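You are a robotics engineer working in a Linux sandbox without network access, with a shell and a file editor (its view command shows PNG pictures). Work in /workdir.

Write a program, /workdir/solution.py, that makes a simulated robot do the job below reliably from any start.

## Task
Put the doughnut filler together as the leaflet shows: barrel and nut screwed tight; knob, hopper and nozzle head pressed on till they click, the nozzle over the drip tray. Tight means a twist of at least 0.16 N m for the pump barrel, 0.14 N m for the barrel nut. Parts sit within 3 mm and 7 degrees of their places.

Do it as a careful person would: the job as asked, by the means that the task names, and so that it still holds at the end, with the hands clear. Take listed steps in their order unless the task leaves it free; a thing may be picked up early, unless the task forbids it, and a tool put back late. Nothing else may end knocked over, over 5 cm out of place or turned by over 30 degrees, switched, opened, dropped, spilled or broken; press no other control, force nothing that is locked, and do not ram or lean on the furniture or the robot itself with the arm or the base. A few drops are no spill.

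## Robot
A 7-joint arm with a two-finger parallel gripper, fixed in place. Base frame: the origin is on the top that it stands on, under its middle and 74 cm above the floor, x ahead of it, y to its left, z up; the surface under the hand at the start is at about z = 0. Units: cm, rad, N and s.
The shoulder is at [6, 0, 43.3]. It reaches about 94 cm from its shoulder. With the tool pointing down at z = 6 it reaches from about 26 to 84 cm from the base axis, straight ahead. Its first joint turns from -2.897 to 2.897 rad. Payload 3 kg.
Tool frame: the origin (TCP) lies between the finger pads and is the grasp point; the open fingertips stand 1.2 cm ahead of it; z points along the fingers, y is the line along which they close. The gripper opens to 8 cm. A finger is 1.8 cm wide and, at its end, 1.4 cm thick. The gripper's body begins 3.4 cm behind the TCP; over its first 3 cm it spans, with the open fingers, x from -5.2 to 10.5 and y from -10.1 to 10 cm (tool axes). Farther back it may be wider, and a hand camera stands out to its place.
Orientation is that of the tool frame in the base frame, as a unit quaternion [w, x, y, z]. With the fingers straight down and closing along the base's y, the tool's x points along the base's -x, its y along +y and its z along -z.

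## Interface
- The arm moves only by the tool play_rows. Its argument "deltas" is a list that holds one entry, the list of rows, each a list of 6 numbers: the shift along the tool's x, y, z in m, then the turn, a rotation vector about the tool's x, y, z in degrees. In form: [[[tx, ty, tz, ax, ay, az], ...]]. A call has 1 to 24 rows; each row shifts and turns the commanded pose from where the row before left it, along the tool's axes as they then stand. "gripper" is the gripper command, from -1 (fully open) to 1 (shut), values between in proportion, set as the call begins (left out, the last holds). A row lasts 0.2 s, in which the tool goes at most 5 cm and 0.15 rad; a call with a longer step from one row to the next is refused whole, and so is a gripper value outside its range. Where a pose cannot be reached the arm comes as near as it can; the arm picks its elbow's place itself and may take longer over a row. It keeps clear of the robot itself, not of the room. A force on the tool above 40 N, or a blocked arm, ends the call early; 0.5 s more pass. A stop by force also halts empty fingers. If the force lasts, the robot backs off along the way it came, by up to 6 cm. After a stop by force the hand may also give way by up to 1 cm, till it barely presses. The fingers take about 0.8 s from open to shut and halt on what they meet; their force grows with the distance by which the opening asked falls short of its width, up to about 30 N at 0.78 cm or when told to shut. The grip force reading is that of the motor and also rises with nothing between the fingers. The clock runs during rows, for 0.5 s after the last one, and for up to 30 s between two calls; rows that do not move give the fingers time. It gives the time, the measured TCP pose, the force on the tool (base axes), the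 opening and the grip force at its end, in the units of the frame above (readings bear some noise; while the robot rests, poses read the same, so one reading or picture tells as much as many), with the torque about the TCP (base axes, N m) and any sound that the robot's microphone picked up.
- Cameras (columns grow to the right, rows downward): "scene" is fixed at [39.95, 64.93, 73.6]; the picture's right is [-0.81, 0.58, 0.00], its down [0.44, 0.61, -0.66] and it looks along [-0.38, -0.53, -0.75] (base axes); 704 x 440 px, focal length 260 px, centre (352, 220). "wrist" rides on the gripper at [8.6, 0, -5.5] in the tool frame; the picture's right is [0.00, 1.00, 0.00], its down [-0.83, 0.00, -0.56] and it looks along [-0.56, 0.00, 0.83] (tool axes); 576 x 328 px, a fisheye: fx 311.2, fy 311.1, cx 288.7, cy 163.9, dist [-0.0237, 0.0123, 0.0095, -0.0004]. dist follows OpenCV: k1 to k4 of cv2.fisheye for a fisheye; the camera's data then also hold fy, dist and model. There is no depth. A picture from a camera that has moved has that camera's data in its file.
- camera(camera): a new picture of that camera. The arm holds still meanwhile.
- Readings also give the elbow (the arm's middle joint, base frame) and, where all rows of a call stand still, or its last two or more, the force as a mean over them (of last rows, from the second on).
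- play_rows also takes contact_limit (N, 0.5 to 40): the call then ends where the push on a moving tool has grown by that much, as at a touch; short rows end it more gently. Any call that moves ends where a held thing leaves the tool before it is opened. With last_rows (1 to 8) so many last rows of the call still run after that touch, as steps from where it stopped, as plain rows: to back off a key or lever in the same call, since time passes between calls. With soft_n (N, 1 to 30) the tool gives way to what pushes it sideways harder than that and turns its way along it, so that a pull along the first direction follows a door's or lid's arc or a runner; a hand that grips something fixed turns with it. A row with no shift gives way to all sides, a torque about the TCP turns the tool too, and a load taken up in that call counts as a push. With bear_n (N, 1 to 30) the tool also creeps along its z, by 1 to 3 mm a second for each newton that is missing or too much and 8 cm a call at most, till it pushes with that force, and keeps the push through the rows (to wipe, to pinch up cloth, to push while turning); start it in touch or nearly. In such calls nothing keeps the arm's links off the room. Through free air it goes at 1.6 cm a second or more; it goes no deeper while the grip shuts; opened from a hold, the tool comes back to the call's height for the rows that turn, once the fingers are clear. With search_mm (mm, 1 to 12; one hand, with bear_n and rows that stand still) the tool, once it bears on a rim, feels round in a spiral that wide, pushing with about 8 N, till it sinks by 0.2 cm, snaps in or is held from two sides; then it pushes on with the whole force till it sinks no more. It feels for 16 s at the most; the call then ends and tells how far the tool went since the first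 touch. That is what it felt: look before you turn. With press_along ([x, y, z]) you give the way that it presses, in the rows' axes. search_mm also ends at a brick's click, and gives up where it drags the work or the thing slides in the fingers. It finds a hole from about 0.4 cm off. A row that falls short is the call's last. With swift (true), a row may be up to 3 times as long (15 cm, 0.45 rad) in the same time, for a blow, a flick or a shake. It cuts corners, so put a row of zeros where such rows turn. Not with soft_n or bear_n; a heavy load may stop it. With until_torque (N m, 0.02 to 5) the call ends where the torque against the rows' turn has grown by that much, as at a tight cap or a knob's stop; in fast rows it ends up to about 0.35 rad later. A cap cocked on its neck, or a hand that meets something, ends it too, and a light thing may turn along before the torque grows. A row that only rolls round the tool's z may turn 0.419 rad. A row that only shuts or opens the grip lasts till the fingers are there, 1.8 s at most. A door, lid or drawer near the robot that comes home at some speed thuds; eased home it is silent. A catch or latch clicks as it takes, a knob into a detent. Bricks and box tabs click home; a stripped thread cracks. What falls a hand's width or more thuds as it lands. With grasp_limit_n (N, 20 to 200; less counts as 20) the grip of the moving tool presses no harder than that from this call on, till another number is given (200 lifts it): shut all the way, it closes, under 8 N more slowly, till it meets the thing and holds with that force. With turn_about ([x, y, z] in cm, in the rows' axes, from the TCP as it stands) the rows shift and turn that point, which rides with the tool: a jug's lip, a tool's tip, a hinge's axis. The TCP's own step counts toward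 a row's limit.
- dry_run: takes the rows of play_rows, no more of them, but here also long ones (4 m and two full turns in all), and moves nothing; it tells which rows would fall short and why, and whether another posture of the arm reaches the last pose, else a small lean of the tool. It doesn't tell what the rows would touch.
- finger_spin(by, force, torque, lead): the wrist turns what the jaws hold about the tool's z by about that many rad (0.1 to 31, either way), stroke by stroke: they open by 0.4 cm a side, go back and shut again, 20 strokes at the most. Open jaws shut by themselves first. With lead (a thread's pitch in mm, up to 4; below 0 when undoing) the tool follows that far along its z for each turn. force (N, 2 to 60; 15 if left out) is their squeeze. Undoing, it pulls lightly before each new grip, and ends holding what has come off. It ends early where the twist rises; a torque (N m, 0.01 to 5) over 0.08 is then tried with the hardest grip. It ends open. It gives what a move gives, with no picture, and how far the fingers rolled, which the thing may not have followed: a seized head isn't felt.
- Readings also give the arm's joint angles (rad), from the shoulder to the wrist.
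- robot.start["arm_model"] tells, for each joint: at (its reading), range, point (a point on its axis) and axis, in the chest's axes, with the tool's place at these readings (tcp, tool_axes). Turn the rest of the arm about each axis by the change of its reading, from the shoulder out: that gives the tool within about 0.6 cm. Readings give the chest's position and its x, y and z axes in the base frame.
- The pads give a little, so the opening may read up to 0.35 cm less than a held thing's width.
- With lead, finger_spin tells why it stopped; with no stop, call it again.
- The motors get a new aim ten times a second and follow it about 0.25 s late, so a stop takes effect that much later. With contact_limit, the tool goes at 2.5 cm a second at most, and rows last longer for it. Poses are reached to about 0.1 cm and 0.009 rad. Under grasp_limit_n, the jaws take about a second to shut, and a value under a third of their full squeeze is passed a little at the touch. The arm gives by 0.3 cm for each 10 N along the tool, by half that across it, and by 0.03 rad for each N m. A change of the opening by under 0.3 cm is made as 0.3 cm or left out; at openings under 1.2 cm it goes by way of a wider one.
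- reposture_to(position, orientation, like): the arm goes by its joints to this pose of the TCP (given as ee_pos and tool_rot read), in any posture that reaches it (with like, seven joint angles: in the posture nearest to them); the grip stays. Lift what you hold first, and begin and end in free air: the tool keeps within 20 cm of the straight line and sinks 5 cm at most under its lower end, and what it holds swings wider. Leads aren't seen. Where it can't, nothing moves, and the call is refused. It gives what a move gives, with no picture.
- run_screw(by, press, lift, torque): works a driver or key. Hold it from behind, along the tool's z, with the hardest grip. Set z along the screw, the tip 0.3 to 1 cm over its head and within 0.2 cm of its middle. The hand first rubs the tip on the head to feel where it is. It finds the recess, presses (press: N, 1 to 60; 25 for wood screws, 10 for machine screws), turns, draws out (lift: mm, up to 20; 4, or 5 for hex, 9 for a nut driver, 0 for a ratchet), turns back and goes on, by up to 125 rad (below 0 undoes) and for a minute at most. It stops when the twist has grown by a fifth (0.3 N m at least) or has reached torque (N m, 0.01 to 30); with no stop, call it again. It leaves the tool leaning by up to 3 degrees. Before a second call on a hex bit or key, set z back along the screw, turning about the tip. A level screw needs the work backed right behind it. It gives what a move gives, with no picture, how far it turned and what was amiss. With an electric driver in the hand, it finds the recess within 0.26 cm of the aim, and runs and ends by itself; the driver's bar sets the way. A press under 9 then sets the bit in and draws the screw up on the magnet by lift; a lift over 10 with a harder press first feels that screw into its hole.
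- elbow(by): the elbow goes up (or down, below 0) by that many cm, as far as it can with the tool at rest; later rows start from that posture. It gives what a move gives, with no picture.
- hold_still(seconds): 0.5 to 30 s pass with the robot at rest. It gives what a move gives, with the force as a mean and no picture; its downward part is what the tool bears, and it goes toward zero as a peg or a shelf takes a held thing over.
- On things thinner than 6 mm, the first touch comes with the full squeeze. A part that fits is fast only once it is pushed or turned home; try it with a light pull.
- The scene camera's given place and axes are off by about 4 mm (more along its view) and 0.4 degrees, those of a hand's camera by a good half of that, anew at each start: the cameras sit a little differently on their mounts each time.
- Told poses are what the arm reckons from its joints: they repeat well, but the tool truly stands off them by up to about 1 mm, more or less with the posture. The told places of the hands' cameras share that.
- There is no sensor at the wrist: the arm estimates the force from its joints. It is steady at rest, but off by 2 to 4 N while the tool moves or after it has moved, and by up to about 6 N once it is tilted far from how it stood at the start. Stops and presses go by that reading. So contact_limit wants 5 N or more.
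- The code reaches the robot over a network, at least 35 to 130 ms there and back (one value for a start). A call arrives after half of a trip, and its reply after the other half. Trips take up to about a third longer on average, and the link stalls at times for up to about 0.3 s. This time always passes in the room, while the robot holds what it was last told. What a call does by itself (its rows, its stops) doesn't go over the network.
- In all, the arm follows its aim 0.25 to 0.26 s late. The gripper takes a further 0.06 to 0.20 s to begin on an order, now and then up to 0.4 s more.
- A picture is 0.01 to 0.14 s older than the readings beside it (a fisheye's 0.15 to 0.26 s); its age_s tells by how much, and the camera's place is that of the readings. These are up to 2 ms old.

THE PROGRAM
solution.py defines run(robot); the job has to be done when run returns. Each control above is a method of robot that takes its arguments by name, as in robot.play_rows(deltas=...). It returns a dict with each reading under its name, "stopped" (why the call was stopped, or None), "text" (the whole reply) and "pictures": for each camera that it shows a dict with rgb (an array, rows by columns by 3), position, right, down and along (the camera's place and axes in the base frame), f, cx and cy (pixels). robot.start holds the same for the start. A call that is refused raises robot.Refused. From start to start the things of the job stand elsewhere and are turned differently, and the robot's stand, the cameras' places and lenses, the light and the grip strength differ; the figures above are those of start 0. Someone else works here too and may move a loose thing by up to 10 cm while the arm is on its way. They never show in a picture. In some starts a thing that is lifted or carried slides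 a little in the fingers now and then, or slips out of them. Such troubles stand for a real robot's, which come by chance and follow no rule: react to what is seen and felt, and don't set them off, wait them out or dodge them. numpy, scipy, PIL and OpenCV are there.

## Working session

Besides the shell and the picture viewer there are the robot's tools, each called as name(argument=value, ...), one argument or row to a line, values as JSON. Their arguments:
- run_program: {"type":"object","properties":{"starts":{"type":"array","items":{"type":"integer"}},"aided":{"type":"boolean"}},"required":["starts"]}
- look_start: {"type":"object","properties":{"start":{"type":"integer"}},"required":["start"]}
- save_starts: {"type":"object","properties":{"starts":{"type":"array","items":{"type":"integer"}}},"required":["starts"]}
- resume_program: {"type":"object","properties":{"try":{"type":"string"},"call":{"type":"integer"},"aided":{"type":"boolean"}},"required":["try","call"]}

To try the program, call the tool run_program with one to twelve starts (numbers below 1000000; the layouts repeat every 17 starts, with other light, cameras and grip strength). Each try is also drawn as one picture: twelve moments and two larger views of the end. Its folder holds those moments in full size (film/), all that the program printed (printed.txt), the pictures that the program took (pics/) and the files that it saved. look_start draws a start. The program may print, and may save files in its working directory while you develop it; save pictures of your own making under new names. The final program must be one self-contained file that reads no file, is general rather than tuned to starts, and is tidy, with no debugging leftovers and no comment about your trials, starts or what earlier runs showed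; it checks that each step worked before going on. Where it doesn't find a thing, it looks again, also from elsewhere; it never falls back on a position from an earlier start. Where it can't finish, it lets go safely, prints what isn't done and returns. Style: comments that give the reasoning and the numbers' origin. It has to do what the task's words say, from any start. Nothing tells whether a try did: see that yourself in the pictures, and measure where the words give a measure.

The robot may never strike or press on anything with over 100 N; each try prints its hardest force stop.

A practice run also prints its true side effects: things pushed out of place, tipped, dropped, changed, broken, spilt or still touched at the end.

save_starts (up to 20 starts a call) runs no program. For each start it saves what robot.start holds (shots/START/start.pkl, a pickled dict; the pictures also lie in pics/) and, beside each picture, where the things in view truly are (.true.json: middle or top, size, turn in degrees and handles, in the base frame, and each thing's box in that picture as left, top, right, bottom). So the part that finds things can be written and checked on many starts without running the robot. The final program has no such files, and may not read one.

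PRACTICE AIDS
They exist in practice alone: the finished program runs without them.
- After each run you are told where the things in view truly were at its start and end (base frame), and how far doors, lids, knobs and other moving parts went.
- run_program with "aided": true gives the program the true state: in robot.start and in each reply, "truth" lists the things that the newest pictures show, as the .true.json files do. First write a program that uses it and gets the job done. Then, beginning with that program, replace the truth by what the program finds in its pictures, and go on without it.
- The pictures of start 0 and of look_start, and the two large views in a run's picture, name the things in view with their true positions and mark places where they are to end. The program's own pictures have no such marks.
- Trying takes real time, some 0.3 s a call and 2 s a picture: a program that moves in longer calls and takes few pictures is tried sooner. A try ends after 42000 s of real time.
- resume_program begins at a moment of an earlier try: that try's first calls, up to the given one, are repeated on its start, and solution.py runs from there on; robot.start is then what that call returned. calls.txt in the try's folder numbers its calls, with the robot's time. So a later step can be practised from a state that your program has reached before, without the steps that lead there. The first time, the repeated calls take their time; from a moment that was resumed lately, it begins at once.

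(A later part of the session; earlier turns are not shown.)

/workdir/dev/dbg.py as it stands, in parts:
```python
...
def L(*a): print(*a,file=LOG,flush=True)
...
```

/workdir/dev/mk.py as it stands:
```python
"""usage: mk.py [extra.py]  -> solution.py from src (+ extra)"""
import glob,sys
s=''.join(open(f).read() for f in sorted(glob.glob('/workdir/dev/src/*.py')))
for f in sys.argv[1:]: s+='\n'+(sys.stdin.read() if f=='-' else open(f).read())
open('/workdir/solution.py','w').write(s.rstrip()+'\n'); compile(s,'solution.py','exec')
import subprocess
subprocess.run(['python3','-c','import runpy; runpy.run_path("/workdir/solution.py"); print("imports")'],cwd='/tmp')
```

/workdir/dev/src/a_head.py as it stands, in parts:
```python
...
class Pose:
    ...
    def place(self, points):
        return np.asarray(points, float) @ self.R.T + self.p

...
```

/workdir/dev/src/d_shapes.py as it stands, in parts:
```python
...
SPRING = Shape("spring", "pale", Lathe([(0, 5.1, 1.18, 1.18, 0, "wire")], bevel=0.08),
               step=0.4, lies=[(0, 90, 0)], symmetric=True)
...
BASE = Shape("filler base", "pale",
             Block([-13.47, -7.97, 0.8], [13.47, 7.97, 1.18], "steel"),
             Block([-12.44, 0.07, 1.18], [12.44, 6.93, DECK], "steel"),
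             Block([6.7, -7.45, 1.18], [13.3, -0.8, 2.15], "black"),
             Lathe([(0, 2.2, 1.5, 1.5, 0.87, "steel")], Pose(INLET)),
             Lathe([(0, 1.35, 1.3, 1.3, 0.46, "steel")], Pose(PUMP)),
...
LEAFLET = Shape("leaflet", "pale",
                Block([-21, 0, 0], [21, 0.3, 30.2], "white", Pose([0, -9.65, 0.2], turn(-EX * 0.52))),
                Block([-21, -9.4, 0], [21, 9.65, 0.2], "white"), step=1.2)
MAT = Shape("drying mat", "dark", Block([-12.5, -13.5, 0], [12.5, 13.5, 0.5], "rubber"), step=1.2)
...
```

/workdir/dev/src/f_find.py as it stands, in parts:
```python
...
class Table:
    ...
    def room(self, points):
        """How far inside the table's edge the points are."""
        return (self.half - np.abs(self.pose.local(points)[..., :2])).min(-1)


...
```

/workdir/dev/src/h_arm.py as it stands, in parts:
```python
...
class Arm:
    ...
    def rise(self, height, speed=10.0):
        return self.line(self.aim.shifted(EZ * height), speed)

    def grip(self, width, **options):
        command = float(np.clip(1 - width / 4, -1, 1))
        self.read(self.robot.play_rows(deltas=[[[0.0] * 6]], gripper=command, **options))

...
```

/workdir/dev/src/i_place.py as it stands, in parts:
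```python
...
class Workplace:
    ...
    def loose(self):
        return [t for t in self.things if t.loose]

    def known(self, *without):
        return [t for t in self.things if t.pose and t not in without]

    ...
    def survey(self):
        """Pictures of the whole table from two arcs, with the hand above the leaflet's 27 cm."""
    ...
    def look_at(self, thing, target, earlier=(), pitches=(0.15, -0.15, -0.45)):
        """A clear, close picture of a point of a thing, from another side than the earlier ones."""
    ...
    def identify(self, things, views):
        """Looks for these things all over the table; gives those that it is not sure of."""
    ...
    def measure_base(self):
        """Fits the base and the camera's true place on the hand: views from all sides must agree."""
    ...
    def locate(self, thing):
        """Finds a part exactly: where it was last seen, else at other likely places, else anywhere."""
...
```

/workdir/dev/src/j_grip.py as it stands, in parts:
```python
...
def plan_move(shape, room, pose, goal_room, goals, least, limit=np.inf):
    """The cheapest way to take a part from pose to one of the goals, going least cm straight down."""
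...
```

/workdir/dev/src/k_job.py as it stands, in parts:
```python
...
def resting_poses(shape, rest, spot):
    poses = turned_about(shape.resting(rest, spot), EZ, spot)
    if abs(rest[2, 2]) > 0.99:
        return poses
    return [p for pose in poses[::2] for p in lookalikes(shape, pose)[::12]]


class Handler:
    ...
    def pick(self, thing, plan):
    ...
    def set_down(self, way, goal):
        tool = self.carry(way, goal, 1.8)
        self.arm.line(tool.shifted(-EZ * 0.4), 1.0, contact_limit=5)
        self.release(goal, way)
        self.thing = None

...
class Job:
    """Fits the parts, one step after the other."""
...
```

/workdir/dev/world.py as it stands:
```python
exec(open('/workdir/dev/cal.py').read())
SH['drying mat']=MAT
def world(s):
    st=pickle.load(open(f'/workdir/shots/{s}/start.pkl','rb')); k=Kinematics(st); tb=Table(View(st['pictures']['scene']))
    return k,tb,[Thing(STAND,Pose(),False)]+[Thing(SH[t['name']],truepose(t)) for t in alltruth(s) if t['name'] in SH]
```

run_program(
  starts=[38,102,103,105,107,113,116,117],
  aided=true,
)

```text
start 38: the program ran to its end; ended at 1099 s after 563 calls; force stops 0; side effects: none; picture: runs/039_start38/film.png
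truly, at the start (base frame, cm): filler base middle [34.0, 9.1, 3.7], turned -41.0 degrees; valve middle [13.7, 51.7, 0.8], turned 46.0 degrees; seal ring middle [9.9, 25.5, 1.0], turned -45.0 degrees; valve middle [58.6, -4.6, 2.3], turned -163.0 degrees; seal ring middle [-2.9, 38.6, 0.5], turned 132.0 degrees; hopper lid middle [73.3, -12.4, 2.2], turned -156.0 degrees; spring middle [50.6, 16.9, 2.6], turned 22.0 degrees; piston middle [64.4, -7.4, 5.0], turned -162.0 degrees; dose ring middle [28.8, -17.7, 0.6], turned 10.0 degrees; hopper middle [25.2, 37.3, 6.0], turned -51.0 degrees; nozzle head middle [40.4, 23.5, 2.3], turned 59.0 degrees; pump barrel middle [54.7, 0.2, 2.5], turned 32.0 degrees; barrel nut middle [34.9, -26.3, 0.8], turned -86.0 degrees; pump knob middle [17.0, 43.3, 2.0], turned -170.0 degrees; leaflet middle [74.5, 12.3, 13.3], turned -45.0 degrees
truly, at the end (base frame, cm): filler base middle [34.0, 9.1, 3.7], turned -41.0 degrees; seal ring middle [29.8, 17.5, 5.7], turned -117.0 degrees; seal ring middle [43.8, 5.3, 5.7], turned 47.0 degrees; hopper lid middle [29.8, 17.5, 18.1], turned 43.0 degrees; spring middle [37.7, 10.5, 9.0], turned -138.0 degrees; piston middle [37.8, 10.5, 16.0], turned -144.0 degrees; dose ring middle [37.7, 10.5, 14.9], turned 73.0 degrees; hopper middle [29.7, 17.5, 11.6], turned -90.0 degrees; nozzle head middle [41.9, 3.1, 8.4], turned -40.0 degrees; pump barrel middle [37.7, 10.5, 9.5], turned -15.0 degrees; barrel nut middle [37.7, 10.5, 13.5], turned -27.0 degrees; pump knob middle [37.8, 10.5, 21.0], turned 118.0 degrees; drying mat middle [16.6, 32.2, 0.3], turned -45.0 degrees

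start 102: the program ran to its end; ended at 1257 s after 662 calls; force stops 0; side effects: none; picture: runs/039_start102/film.png
truly, at the start (base frame, cm): filler base middle [29.6, 12.7, 3.7], turned -89.0 degrees; valve middle [44.1, 26.5, 1.8], turned -100.0 degrees; seal ring middle [35.6, 40.0, 1.0], turned 20.0 degrees; valve middle [43.8, 0.7, 1.8], turned 179.0 degrees; seal ring middle [19.8, 51.6, 1.0], turned -80.0 degrees; hopper lid middle [33.6, -19.9, 2.2], turned -157.0 degrees; spring middle [16.1, -27.4, 2.6], turned 137.0 degrees; piston middle [23.7, -26.2, 5.0], turned 27.0 degrees; dose ring middle [16.4, 9.0, 0.6], turned -38.0 degrees; hopper middle [34.2, 56.0, 6.0], turned -93.0 degrees; nozzle head middle [43.1, 14.7, 2.3], turned 166.0 degrees; pump barrel middle [46.7, -9.8, 2.4], turned -22.0 degrees; barrel nut middle [32.3, -37.9, 0.8], turned -85.0 degrees; pump knob middle [50.6, 17.0, 1.5], turned -158.0 degrees; leaflet middle [61.4, -14.0, 13.3], turned -90.0 degrees; drying mat middle [34.5, -19.0, 0.3], turned -90.0 degrees
truly, at the end (base frame, cm): filler base middle [29.6, 12.7, 3.7], turned -90.0 degrees; seal ring middle [33.3, 2.8, 5.7], turned 2.0 degrees; seal ring middle [33.1, 21.5, 5.7], turned -5.0 degrees; hopper lid middle [33.1, 21.5, 18.1], turned -94.0 degrees; spring middle [33.3, 11.0, 9.0], turned -102.0 degrees; piston middle [33.2, 11.0, 16.0], turned 102.0 degrees; dose ring middle [33.2, 11.0, 14.9], turned -23.0 degrees; hopper middle [33.1, 21.5, 11.6], turned 93.0 degrees; nozzle head middle [30.4, 2.9, 8.4], turned -90.0 degrees; pump barrel middle [33.1, 10.9, 9.5], turned -74.0 degrees; barrel nut middle [33.1, 10.9, 13.5], turned -29.0 degrees; pump knob middle [33.2,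 11.0, 21.0], turned 161.0 degrees; drying mat middle [30.5, 45.3, 0.3], turned -80.0 degrees

start 103: the program ran to its end; ended at 1040 s after 576 calls; force stops 0; side effects: none; picture: runs/039_start103/film.png
truly, at the start (base frame, cm): filler base middle [37.2, 9.3, 3.7], turned -42.0 degrees; valve middle [37.8, -9.3, 1.8], turned -63.0 degrees; seal ring middle [11.0, 47.9, 1.0], turned -73.0 degrees; valve middle [68.2, -14.4, 2.3], turned -46.0 degrees; seal ring middle [3.4, 34.6, 1.0], turned -42.0 degrees; hopper lid middle [63.7, -22.6, 2.2], turned -116.0 degrees; spring middle [49.4, 17.8, 2.6], turned -30.0 degrees; piston middle [60.2, -6.7, 5.0], turned -25.0 degrees; dose ring middle [45.9, -7.3, 1.1], turned 141.0 degrees; hopper middle [22.2, 40.9, 6.0], turned 137.0 degrees; nozzle head middle [32.8, 38.9, 2.8], turned 133.0 degrees; pump barrel middle [40.5, -34.5, 2.0], turned -39.0 degrees; barrel nut middle [49.2, -17.7, 1.2], turned 120.0 degrees; pump knob middle [20.5, 1.5, 1.5], turned -142.0 degrees; leaflet middle [76.3, 10.2, 13.3], turned -45.0 degrees; drying mat middle [60.6, -9.4, 0.3], turned -45.0 degrees
truly, at the end (base frame, cm): filler base middle [37.2, 9.3, 3.7], turned -42.0 degrees; seal ring middle [46.9, 5.3, 5.7], turned -102.0 degrees; seal ring middle [33.1, 17.8, 5.7], turned -102.0 degrees; hopper lid middle [33.0, 17.7, 18.1], turned -98.0 degrees; piston middle [40.9, 10.7, 16.0], turned 142.0 degrees; dose ring middle [40.9, 10.7, 14.9], turned -66.0 degrees; hopper middle [33.0, 17.8, 11.6], turned 94.0 degrees; nozzle head middle [44.9, 3.3, 8.4], turned -42.0 degrees; barrel nut middle [40.9, 10.7, 13.5], turned 106.0 degrees; pump knob middle [40.9, 10.7, 21.0], turned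 26.0 degrees; drying mat middle [15.7, 36.3, 0.3], turned -42.0 degrees

start 105: the program ran to its end; ended at 1010 s after 542 calls; force stops 0; side effects: none; picture: runs/039_start105/film.png
truly, at the start (base frame, cm): filler base middle [38.2, 3.6, 3.7], turned -54.0 degrees; valve middle [42.0, 18.7, 1.8], turned -143.0 degrees; seal ring middle [8.4, 38.8, 0.8], turned 121.0 degrees; valve middle [72.2, -25.8, 1.8], turned 176.0 degrees; seal ring middle [39.2, 33.1, 0.5], turned 56.0 degrees; hopper lid middle [76.8, -16.5, 2.2], turned -154.0 degrees; spring middle [47.9, 21.0, 2.6], turned -156.0 degrees; piston middle [29.7, -13.7, 4.5], turned 114.0 degrees; dose ring middle [52.9, -24.0, 1.0], turned -67.0 degrees; hopper middle [50.5, 36.5, 5.5], turned -36.0 degrees; nozzle head middle [21.1, 34.7, 2.8], turned -146.0 degrees; pump barrel middle [62.2, -16.5, 2.5], turned 40.0 degrees; barrel nut middle [54.2, -13.0, 1.3], turned -21.0 degrees; pump knob middle [24.1, 46.8, 1.5], turned 36.0 degrees; drying mat middle [62.6, -13.8, 0.3], turned -45.0 degrees; leaflet middle [79.4, 6.4, 13.3], turned -46.0 degrees
truly, at the end (base frame, cm): filler base middle [38.2, 3.6, 3.7], turned -54.0 degrees; seal ring middle [46.9, -2.4, 5.7], turned 126.0 degrees; seal ring middle [36.0, 12.7, 5.7], turned -163.0 degrees; hopper lid middle [35.9, 12.7, 18.1], turned -73.0 degrees; spring middle [42.1, 4.1, 9.0], turned -14.0 degrees; piston middle [42.1, 4.1, 16.0], turned 166.0 degrees; dose ring middle [42.1, 4.2, 14.9], turned -95.0 degrees; hopper middle [35.9, 12.7, 11.6], turned 179.0 degrees; nozzle head middle [44.6, -4.0, 8.4], turned -52.0 degrees; pump barrel middle [42.1, 4.2, 9.5], turned 171.0 degrees; barrel nut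 middle [42.1, 4.2, 13.5], turned -21.0 degrees; pump knob middle [42.1, 4.1, 21.0], turned -2.0 degrees; drying mat middle [16.6, 27.7, 0.3], turned -53.0 degrees

start 107: the program ran to its end; ended at 1127 s after 613 calls; force stops 1, the hardest at 47 N; side effects: none; picture: runs/039_start107/film.png
truly, at the start (base frame, cm): filler base middle [32.1, 19.5, 3.7], turned -86.0 degrees; valve middle [37.2, 49.1, 2.3], turned -150.0 degrees; seal ring middle [32.0, 39.0, 1.0], turned 60.0 degrees; valve middle [30.3, -18.2, 2.3], turned -47.0 degrees; seal ring middle [52.0, 47.8, 0.5], turned 132.0 degrees; hopper lid middle [41.7, -10.4, 2.2], turned -176.0 degrees; spring middle [22.2, -26.6, 2.6], turned -128.0 degrees; piston middle [28.4, 0.6, 5.0], turned 131.0 degrees; dose ring middle [17.5, 14.2, 0.6], turned 148.0 degrees; hopper middle [37.2, 59.7, 6.0], turned 109.0 degrees; nozzle head middle [51.6, 37.1, 2.3], turned -81.0 degrees; pump barrel middle [26.9, -8.7, 2.5], turned 33.0 degrees; barrel nut middle [44.3, -20.9, 1.3], turned -126.0 degrees; pump knob middle [48.8, 29.2, 1.5], turned 128.0 degrees; drying mat middle [26.4, 48.3, 0.3], turned -87.0 degrees
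truly, at the end (base frame, cm): filler base middle [32.1, 19.5, 3.7], turned -86.0 degrees; seal ring middle [36.3, 9.9, 5.7], turned 108.0 degrees; seal ring middle [35.1, 28.5, 5.7], turned 166.0 degrees; hopper lid middle [35.1, 28.5, 18.1], turned 112.0 degrees; spring middle [35.9, 18.0, 9.0], turned -38.0 degrees; piston middle [35.8, 17.9, 16.0], turned 150.0 degrees; dose ring middle [35.8, 17.9, 14.9], turned -161.0 degrees; hopper middle [35.1, 28.5, 11.6], turned -36.0 degrees; nozzle head middle [33.4, 9.7, 8.4], turned -86.0 degrees; pump barrel middle [35.7, 17.9, 9.5], turned -23.0 degrees; barrel nut middle [35.7, 17.9, 13.5], turned 26.0 degrees; pump knob middle [35.8, 17.9, 21.0], turned 102.0 degrees; drying mat middle [26.4, 48.3, 0.3], turned -87.0 degrees; leaflet middle [60.2, -0.4, 13.3], turned -93.0 degrees; drying mat middle [34.5, -9.0, 0.3], turned -90.0 degrees

start 113: the program ran to its end; ended at 1143 s after 610 calls; force stops 0; side effects: none; picture: runs/039_start113/film.png
truly, at the start (base frame, cm): filler base middle [27.0, -19.0, 3.7], turned -90.0 degrees; valve middle [26.2, 0.2, 2.3], turned -163.0 degrees; seal ring middle [49.3, -0.4, 0.5], turned -40.0 degrees; valve middle [42.1, -32.7, 1.8], turned 105.0 degrees; seal ring middle [17.0, 31.3, 0.5], turned 140.0 degrees; hopper lid middle [28.5, -41.0, 2.2], turned 81.0 degrees; spring middle [10.2, -34.9, 2.6], turned -99.0 degrees; piston middle [26.0, -57.5, 5.0], turned 149.0 degrees; dose ring middle [9.7, -26.2, 0.6], turned 143.0 degrees; hopper middle [36.4, 29.7, 5.5], turned -118.0 degrees; nozzle head middle [34.7, 4.0, 2.8], turned -100.0 degrees; pump barrel middle [8.3, -54.4, 2.0], turned 34.0 degrees; barrel nut middle [30.3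, -67.4, 0.8], turned -17.0 degrees; pump knob middle [50.3, -18.0, 1.5], turned -170.0 degrees; leaflet middle [55.5, -46.0, 13.3], turned -91.0 degrees
truly, at the end (base frame, cm): filler base middle [27.0, -19.0, 3.7], turned -90.0 degrees; seal ring middle [30.5, -10.3, 5.7], turned -69.0 degrees; seal ring middle [30.6, -28.9, 5.7], turned 62.0 degrees; hopper lid middle [30.5, -10.2, 18.1], turned -96.0 degrees; spring middle [30.6, -20.6, 9.0], turned -72.0 degrees; piston middle [30.5, -20.8, 16.0], turned -171.0 degrees; dose ring middle [30.5, -20.8, 14.9], turned -121.0 degrees; hopper middle [30.5, -10.2, 11.6], turned 136.0 degrees; nozzle head middle [27.7, -28.9, 8.5], turned -89.0 degrees; pump barrel middle [30.5, -20.8, 9.5], turned 89.0 degrees; barrel nut middle [30.5, -20.8, 13.5], turned 98.0 degrees; pump knob middle [30.5, -20.8, 21.0], turned 11.0 degrees; drying mat middle [29.5, 11.0, 0.3], turned -90.0 degrees; leaflet middle [55.5, -46.0, 13.3], turned -91.0 degrees

start 116: the program ran to its end; ended at 1254 s after 647 calls; force stops 0; side effects: none; picture: runs/039_start116/film.png
truly, at the start (base frame, cm): filler base middle [21.9, 23.3, 3.7], turned -45.0 degrees; valve middle [16.7, 8.0, 1.8], turned -57.0 degrees; seal ring middle [-9.9, 60.1, 0.5], turned -128.0 degrees; valve middle [41.3, 23.9, 1.8], turned 45.0 degrees; seal ring middle [-19.7, 44.9, 0.5], turned -168.0 degrees; hopper lid middle [39.9, 9.8, 2.2], turned 164.0 degrees; spring middle [21.3, 40.5, 2.6], turned 124.0 degrees; piston middle [47.6, -17.8, 4.5], turned 64.0 degrees; dose ring middle [35.5, -1.0, 1.1], turned -46.0 degrees; hopper middle [7.8, 59.0, 6.0], turned -64.0 degrees; nozzle head middle [34.2, 30.2, 2.3],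 turned 66.0 degrees; pump barrel middle [18.1, -9.8, 2.0], turned 59.0 degrees; barrel nut middle [46.5, -1.0, 1.3], turned -49.0 degrees; pump knob middle [35.7, 42.3, 1.5], turned 165.0 degrees; leaflet middle [60.4, 26.3, 13.3], turned -45.0 degrees
truly, at the end (base frame, cm): filler base middle [21.9, 23.3, 3.7], turned -45.0 degrees; seal ring middle [18.2, 32.0, 5.7], turned 98.0 degrees; seal ring middle [31.4, 18.9, 5.7], turned -136.0 degrees; hopper lid middle [18.2, 32.1, 18.1], turned -121.0 degrees; spring middle [25.7, 24.5, 9.0], turned 125.0 degrees; piston middle [25.7, 24.6, 16.0], turned 162.0 degrees; dose ring middle [25.7, 24.5, 14.9], turned -1.0 degrees; hopper middle [18.2, 32.0, 11.6], turned -34.0 degrees; nozzle head middle [29.4, 16.8, 8.4], turned -43.0 degrees; pump barrel middle [25.7, 24.5, 9.5], turned 23.0 degrees; barrel nut middle [25.7, 24.5, 13.5], turned -5.0 degrees; pump knob middle [25.7, 24.6, 21.0], turned 149.0 degrees; drying mat middle [2.5, 46.3, 0.3], turned -45.0 degrees; leaflet middle [60.4, 26.3, 13.3], turned -45.0 degrees

start 117: the program ran to its end; ended at 1031 s after 600 calls; force stops 1, the hardest at 43 N; side effects: none; picture: runs/039_start117/film.png
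truly, at the start (base frame, cm): filler base middle [33.9, 7.5, 3.7], turned -43.0 degrees; valve middle [25.6, 25.3, 2.3], turned -53.0 degrees; seal ring middle [1.1, 46.6, 0.5], turned -126.0 degrees; valve middle [50.4, 18.8, 1.8], turned 3.0 degrees; seal ring middle [8.6, 37.6, 1.0], turned -41.0 degrees; hopper lid middle [67.5, -9.5, 2.2], turned -45.0 degrees; spring middle [54.5, 6.5, 1.2], turned -135.0 degrees; piston middle [42.8, 16.7, 4.5], turned -124.0 degrees; dose ring middle [46.3, -34.9, 0.6], turned -69.0 degrees; hopper middle [22.9, 44.5, 6.0], turned -81.0 degrees; nozzle head middle [45.5, 26.5, 2.3], turned 132.0 degrees; pump barrel middle [45.9, -9.5, 2.5], turned -5.0 degrees; barrel nut middle [76.3, -19.8, 0.8], turned 180.0 degrees; pump knob middle [17.0, 28.3, 2.0], turned -45.0 degrees; leaflet middle [78.2, 7.6, 13.3], turned -42.0 degrees; drying mat middle [59.0, -10.3, 0.3], turned -45.0 degrees
truly, at the end (base frame, cm): filler base middle [33.9, 7.5, 3.7], turned -43.0 degrees; seal ring middle [43.6, 3.3, 5.7], turned -125.0 degrees; valve middle [30.0, 16.0, 7.0], turned 20.0 degrees; seal ring middle [30.0, 16.0, 5.7], turned -40.0 degrees; hopper lid middle [67.5, -9.5, 2.2], turned -45.0 degrees; spring middle [54.5, 6.5, 1.2], turned -135.0 degrees; piston middle [42.8, 16.7, 4.5], turned -124.0 degrees; hopper middle [22.9, 44.5, 6.0], turned -81.0 degrees; nozzle head middle [45.5, 26.5, 2.3], turned 132.0 degrees; pump barrel middle [37.6, 8.8, 9.5], turned 20.0 degrees; barrel nut middle [76.3, -19.8, 0.8], turned 180.0 degrees; pump knob middle [17.0, 28.3, 2.0], turned -45.0 degrees
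```

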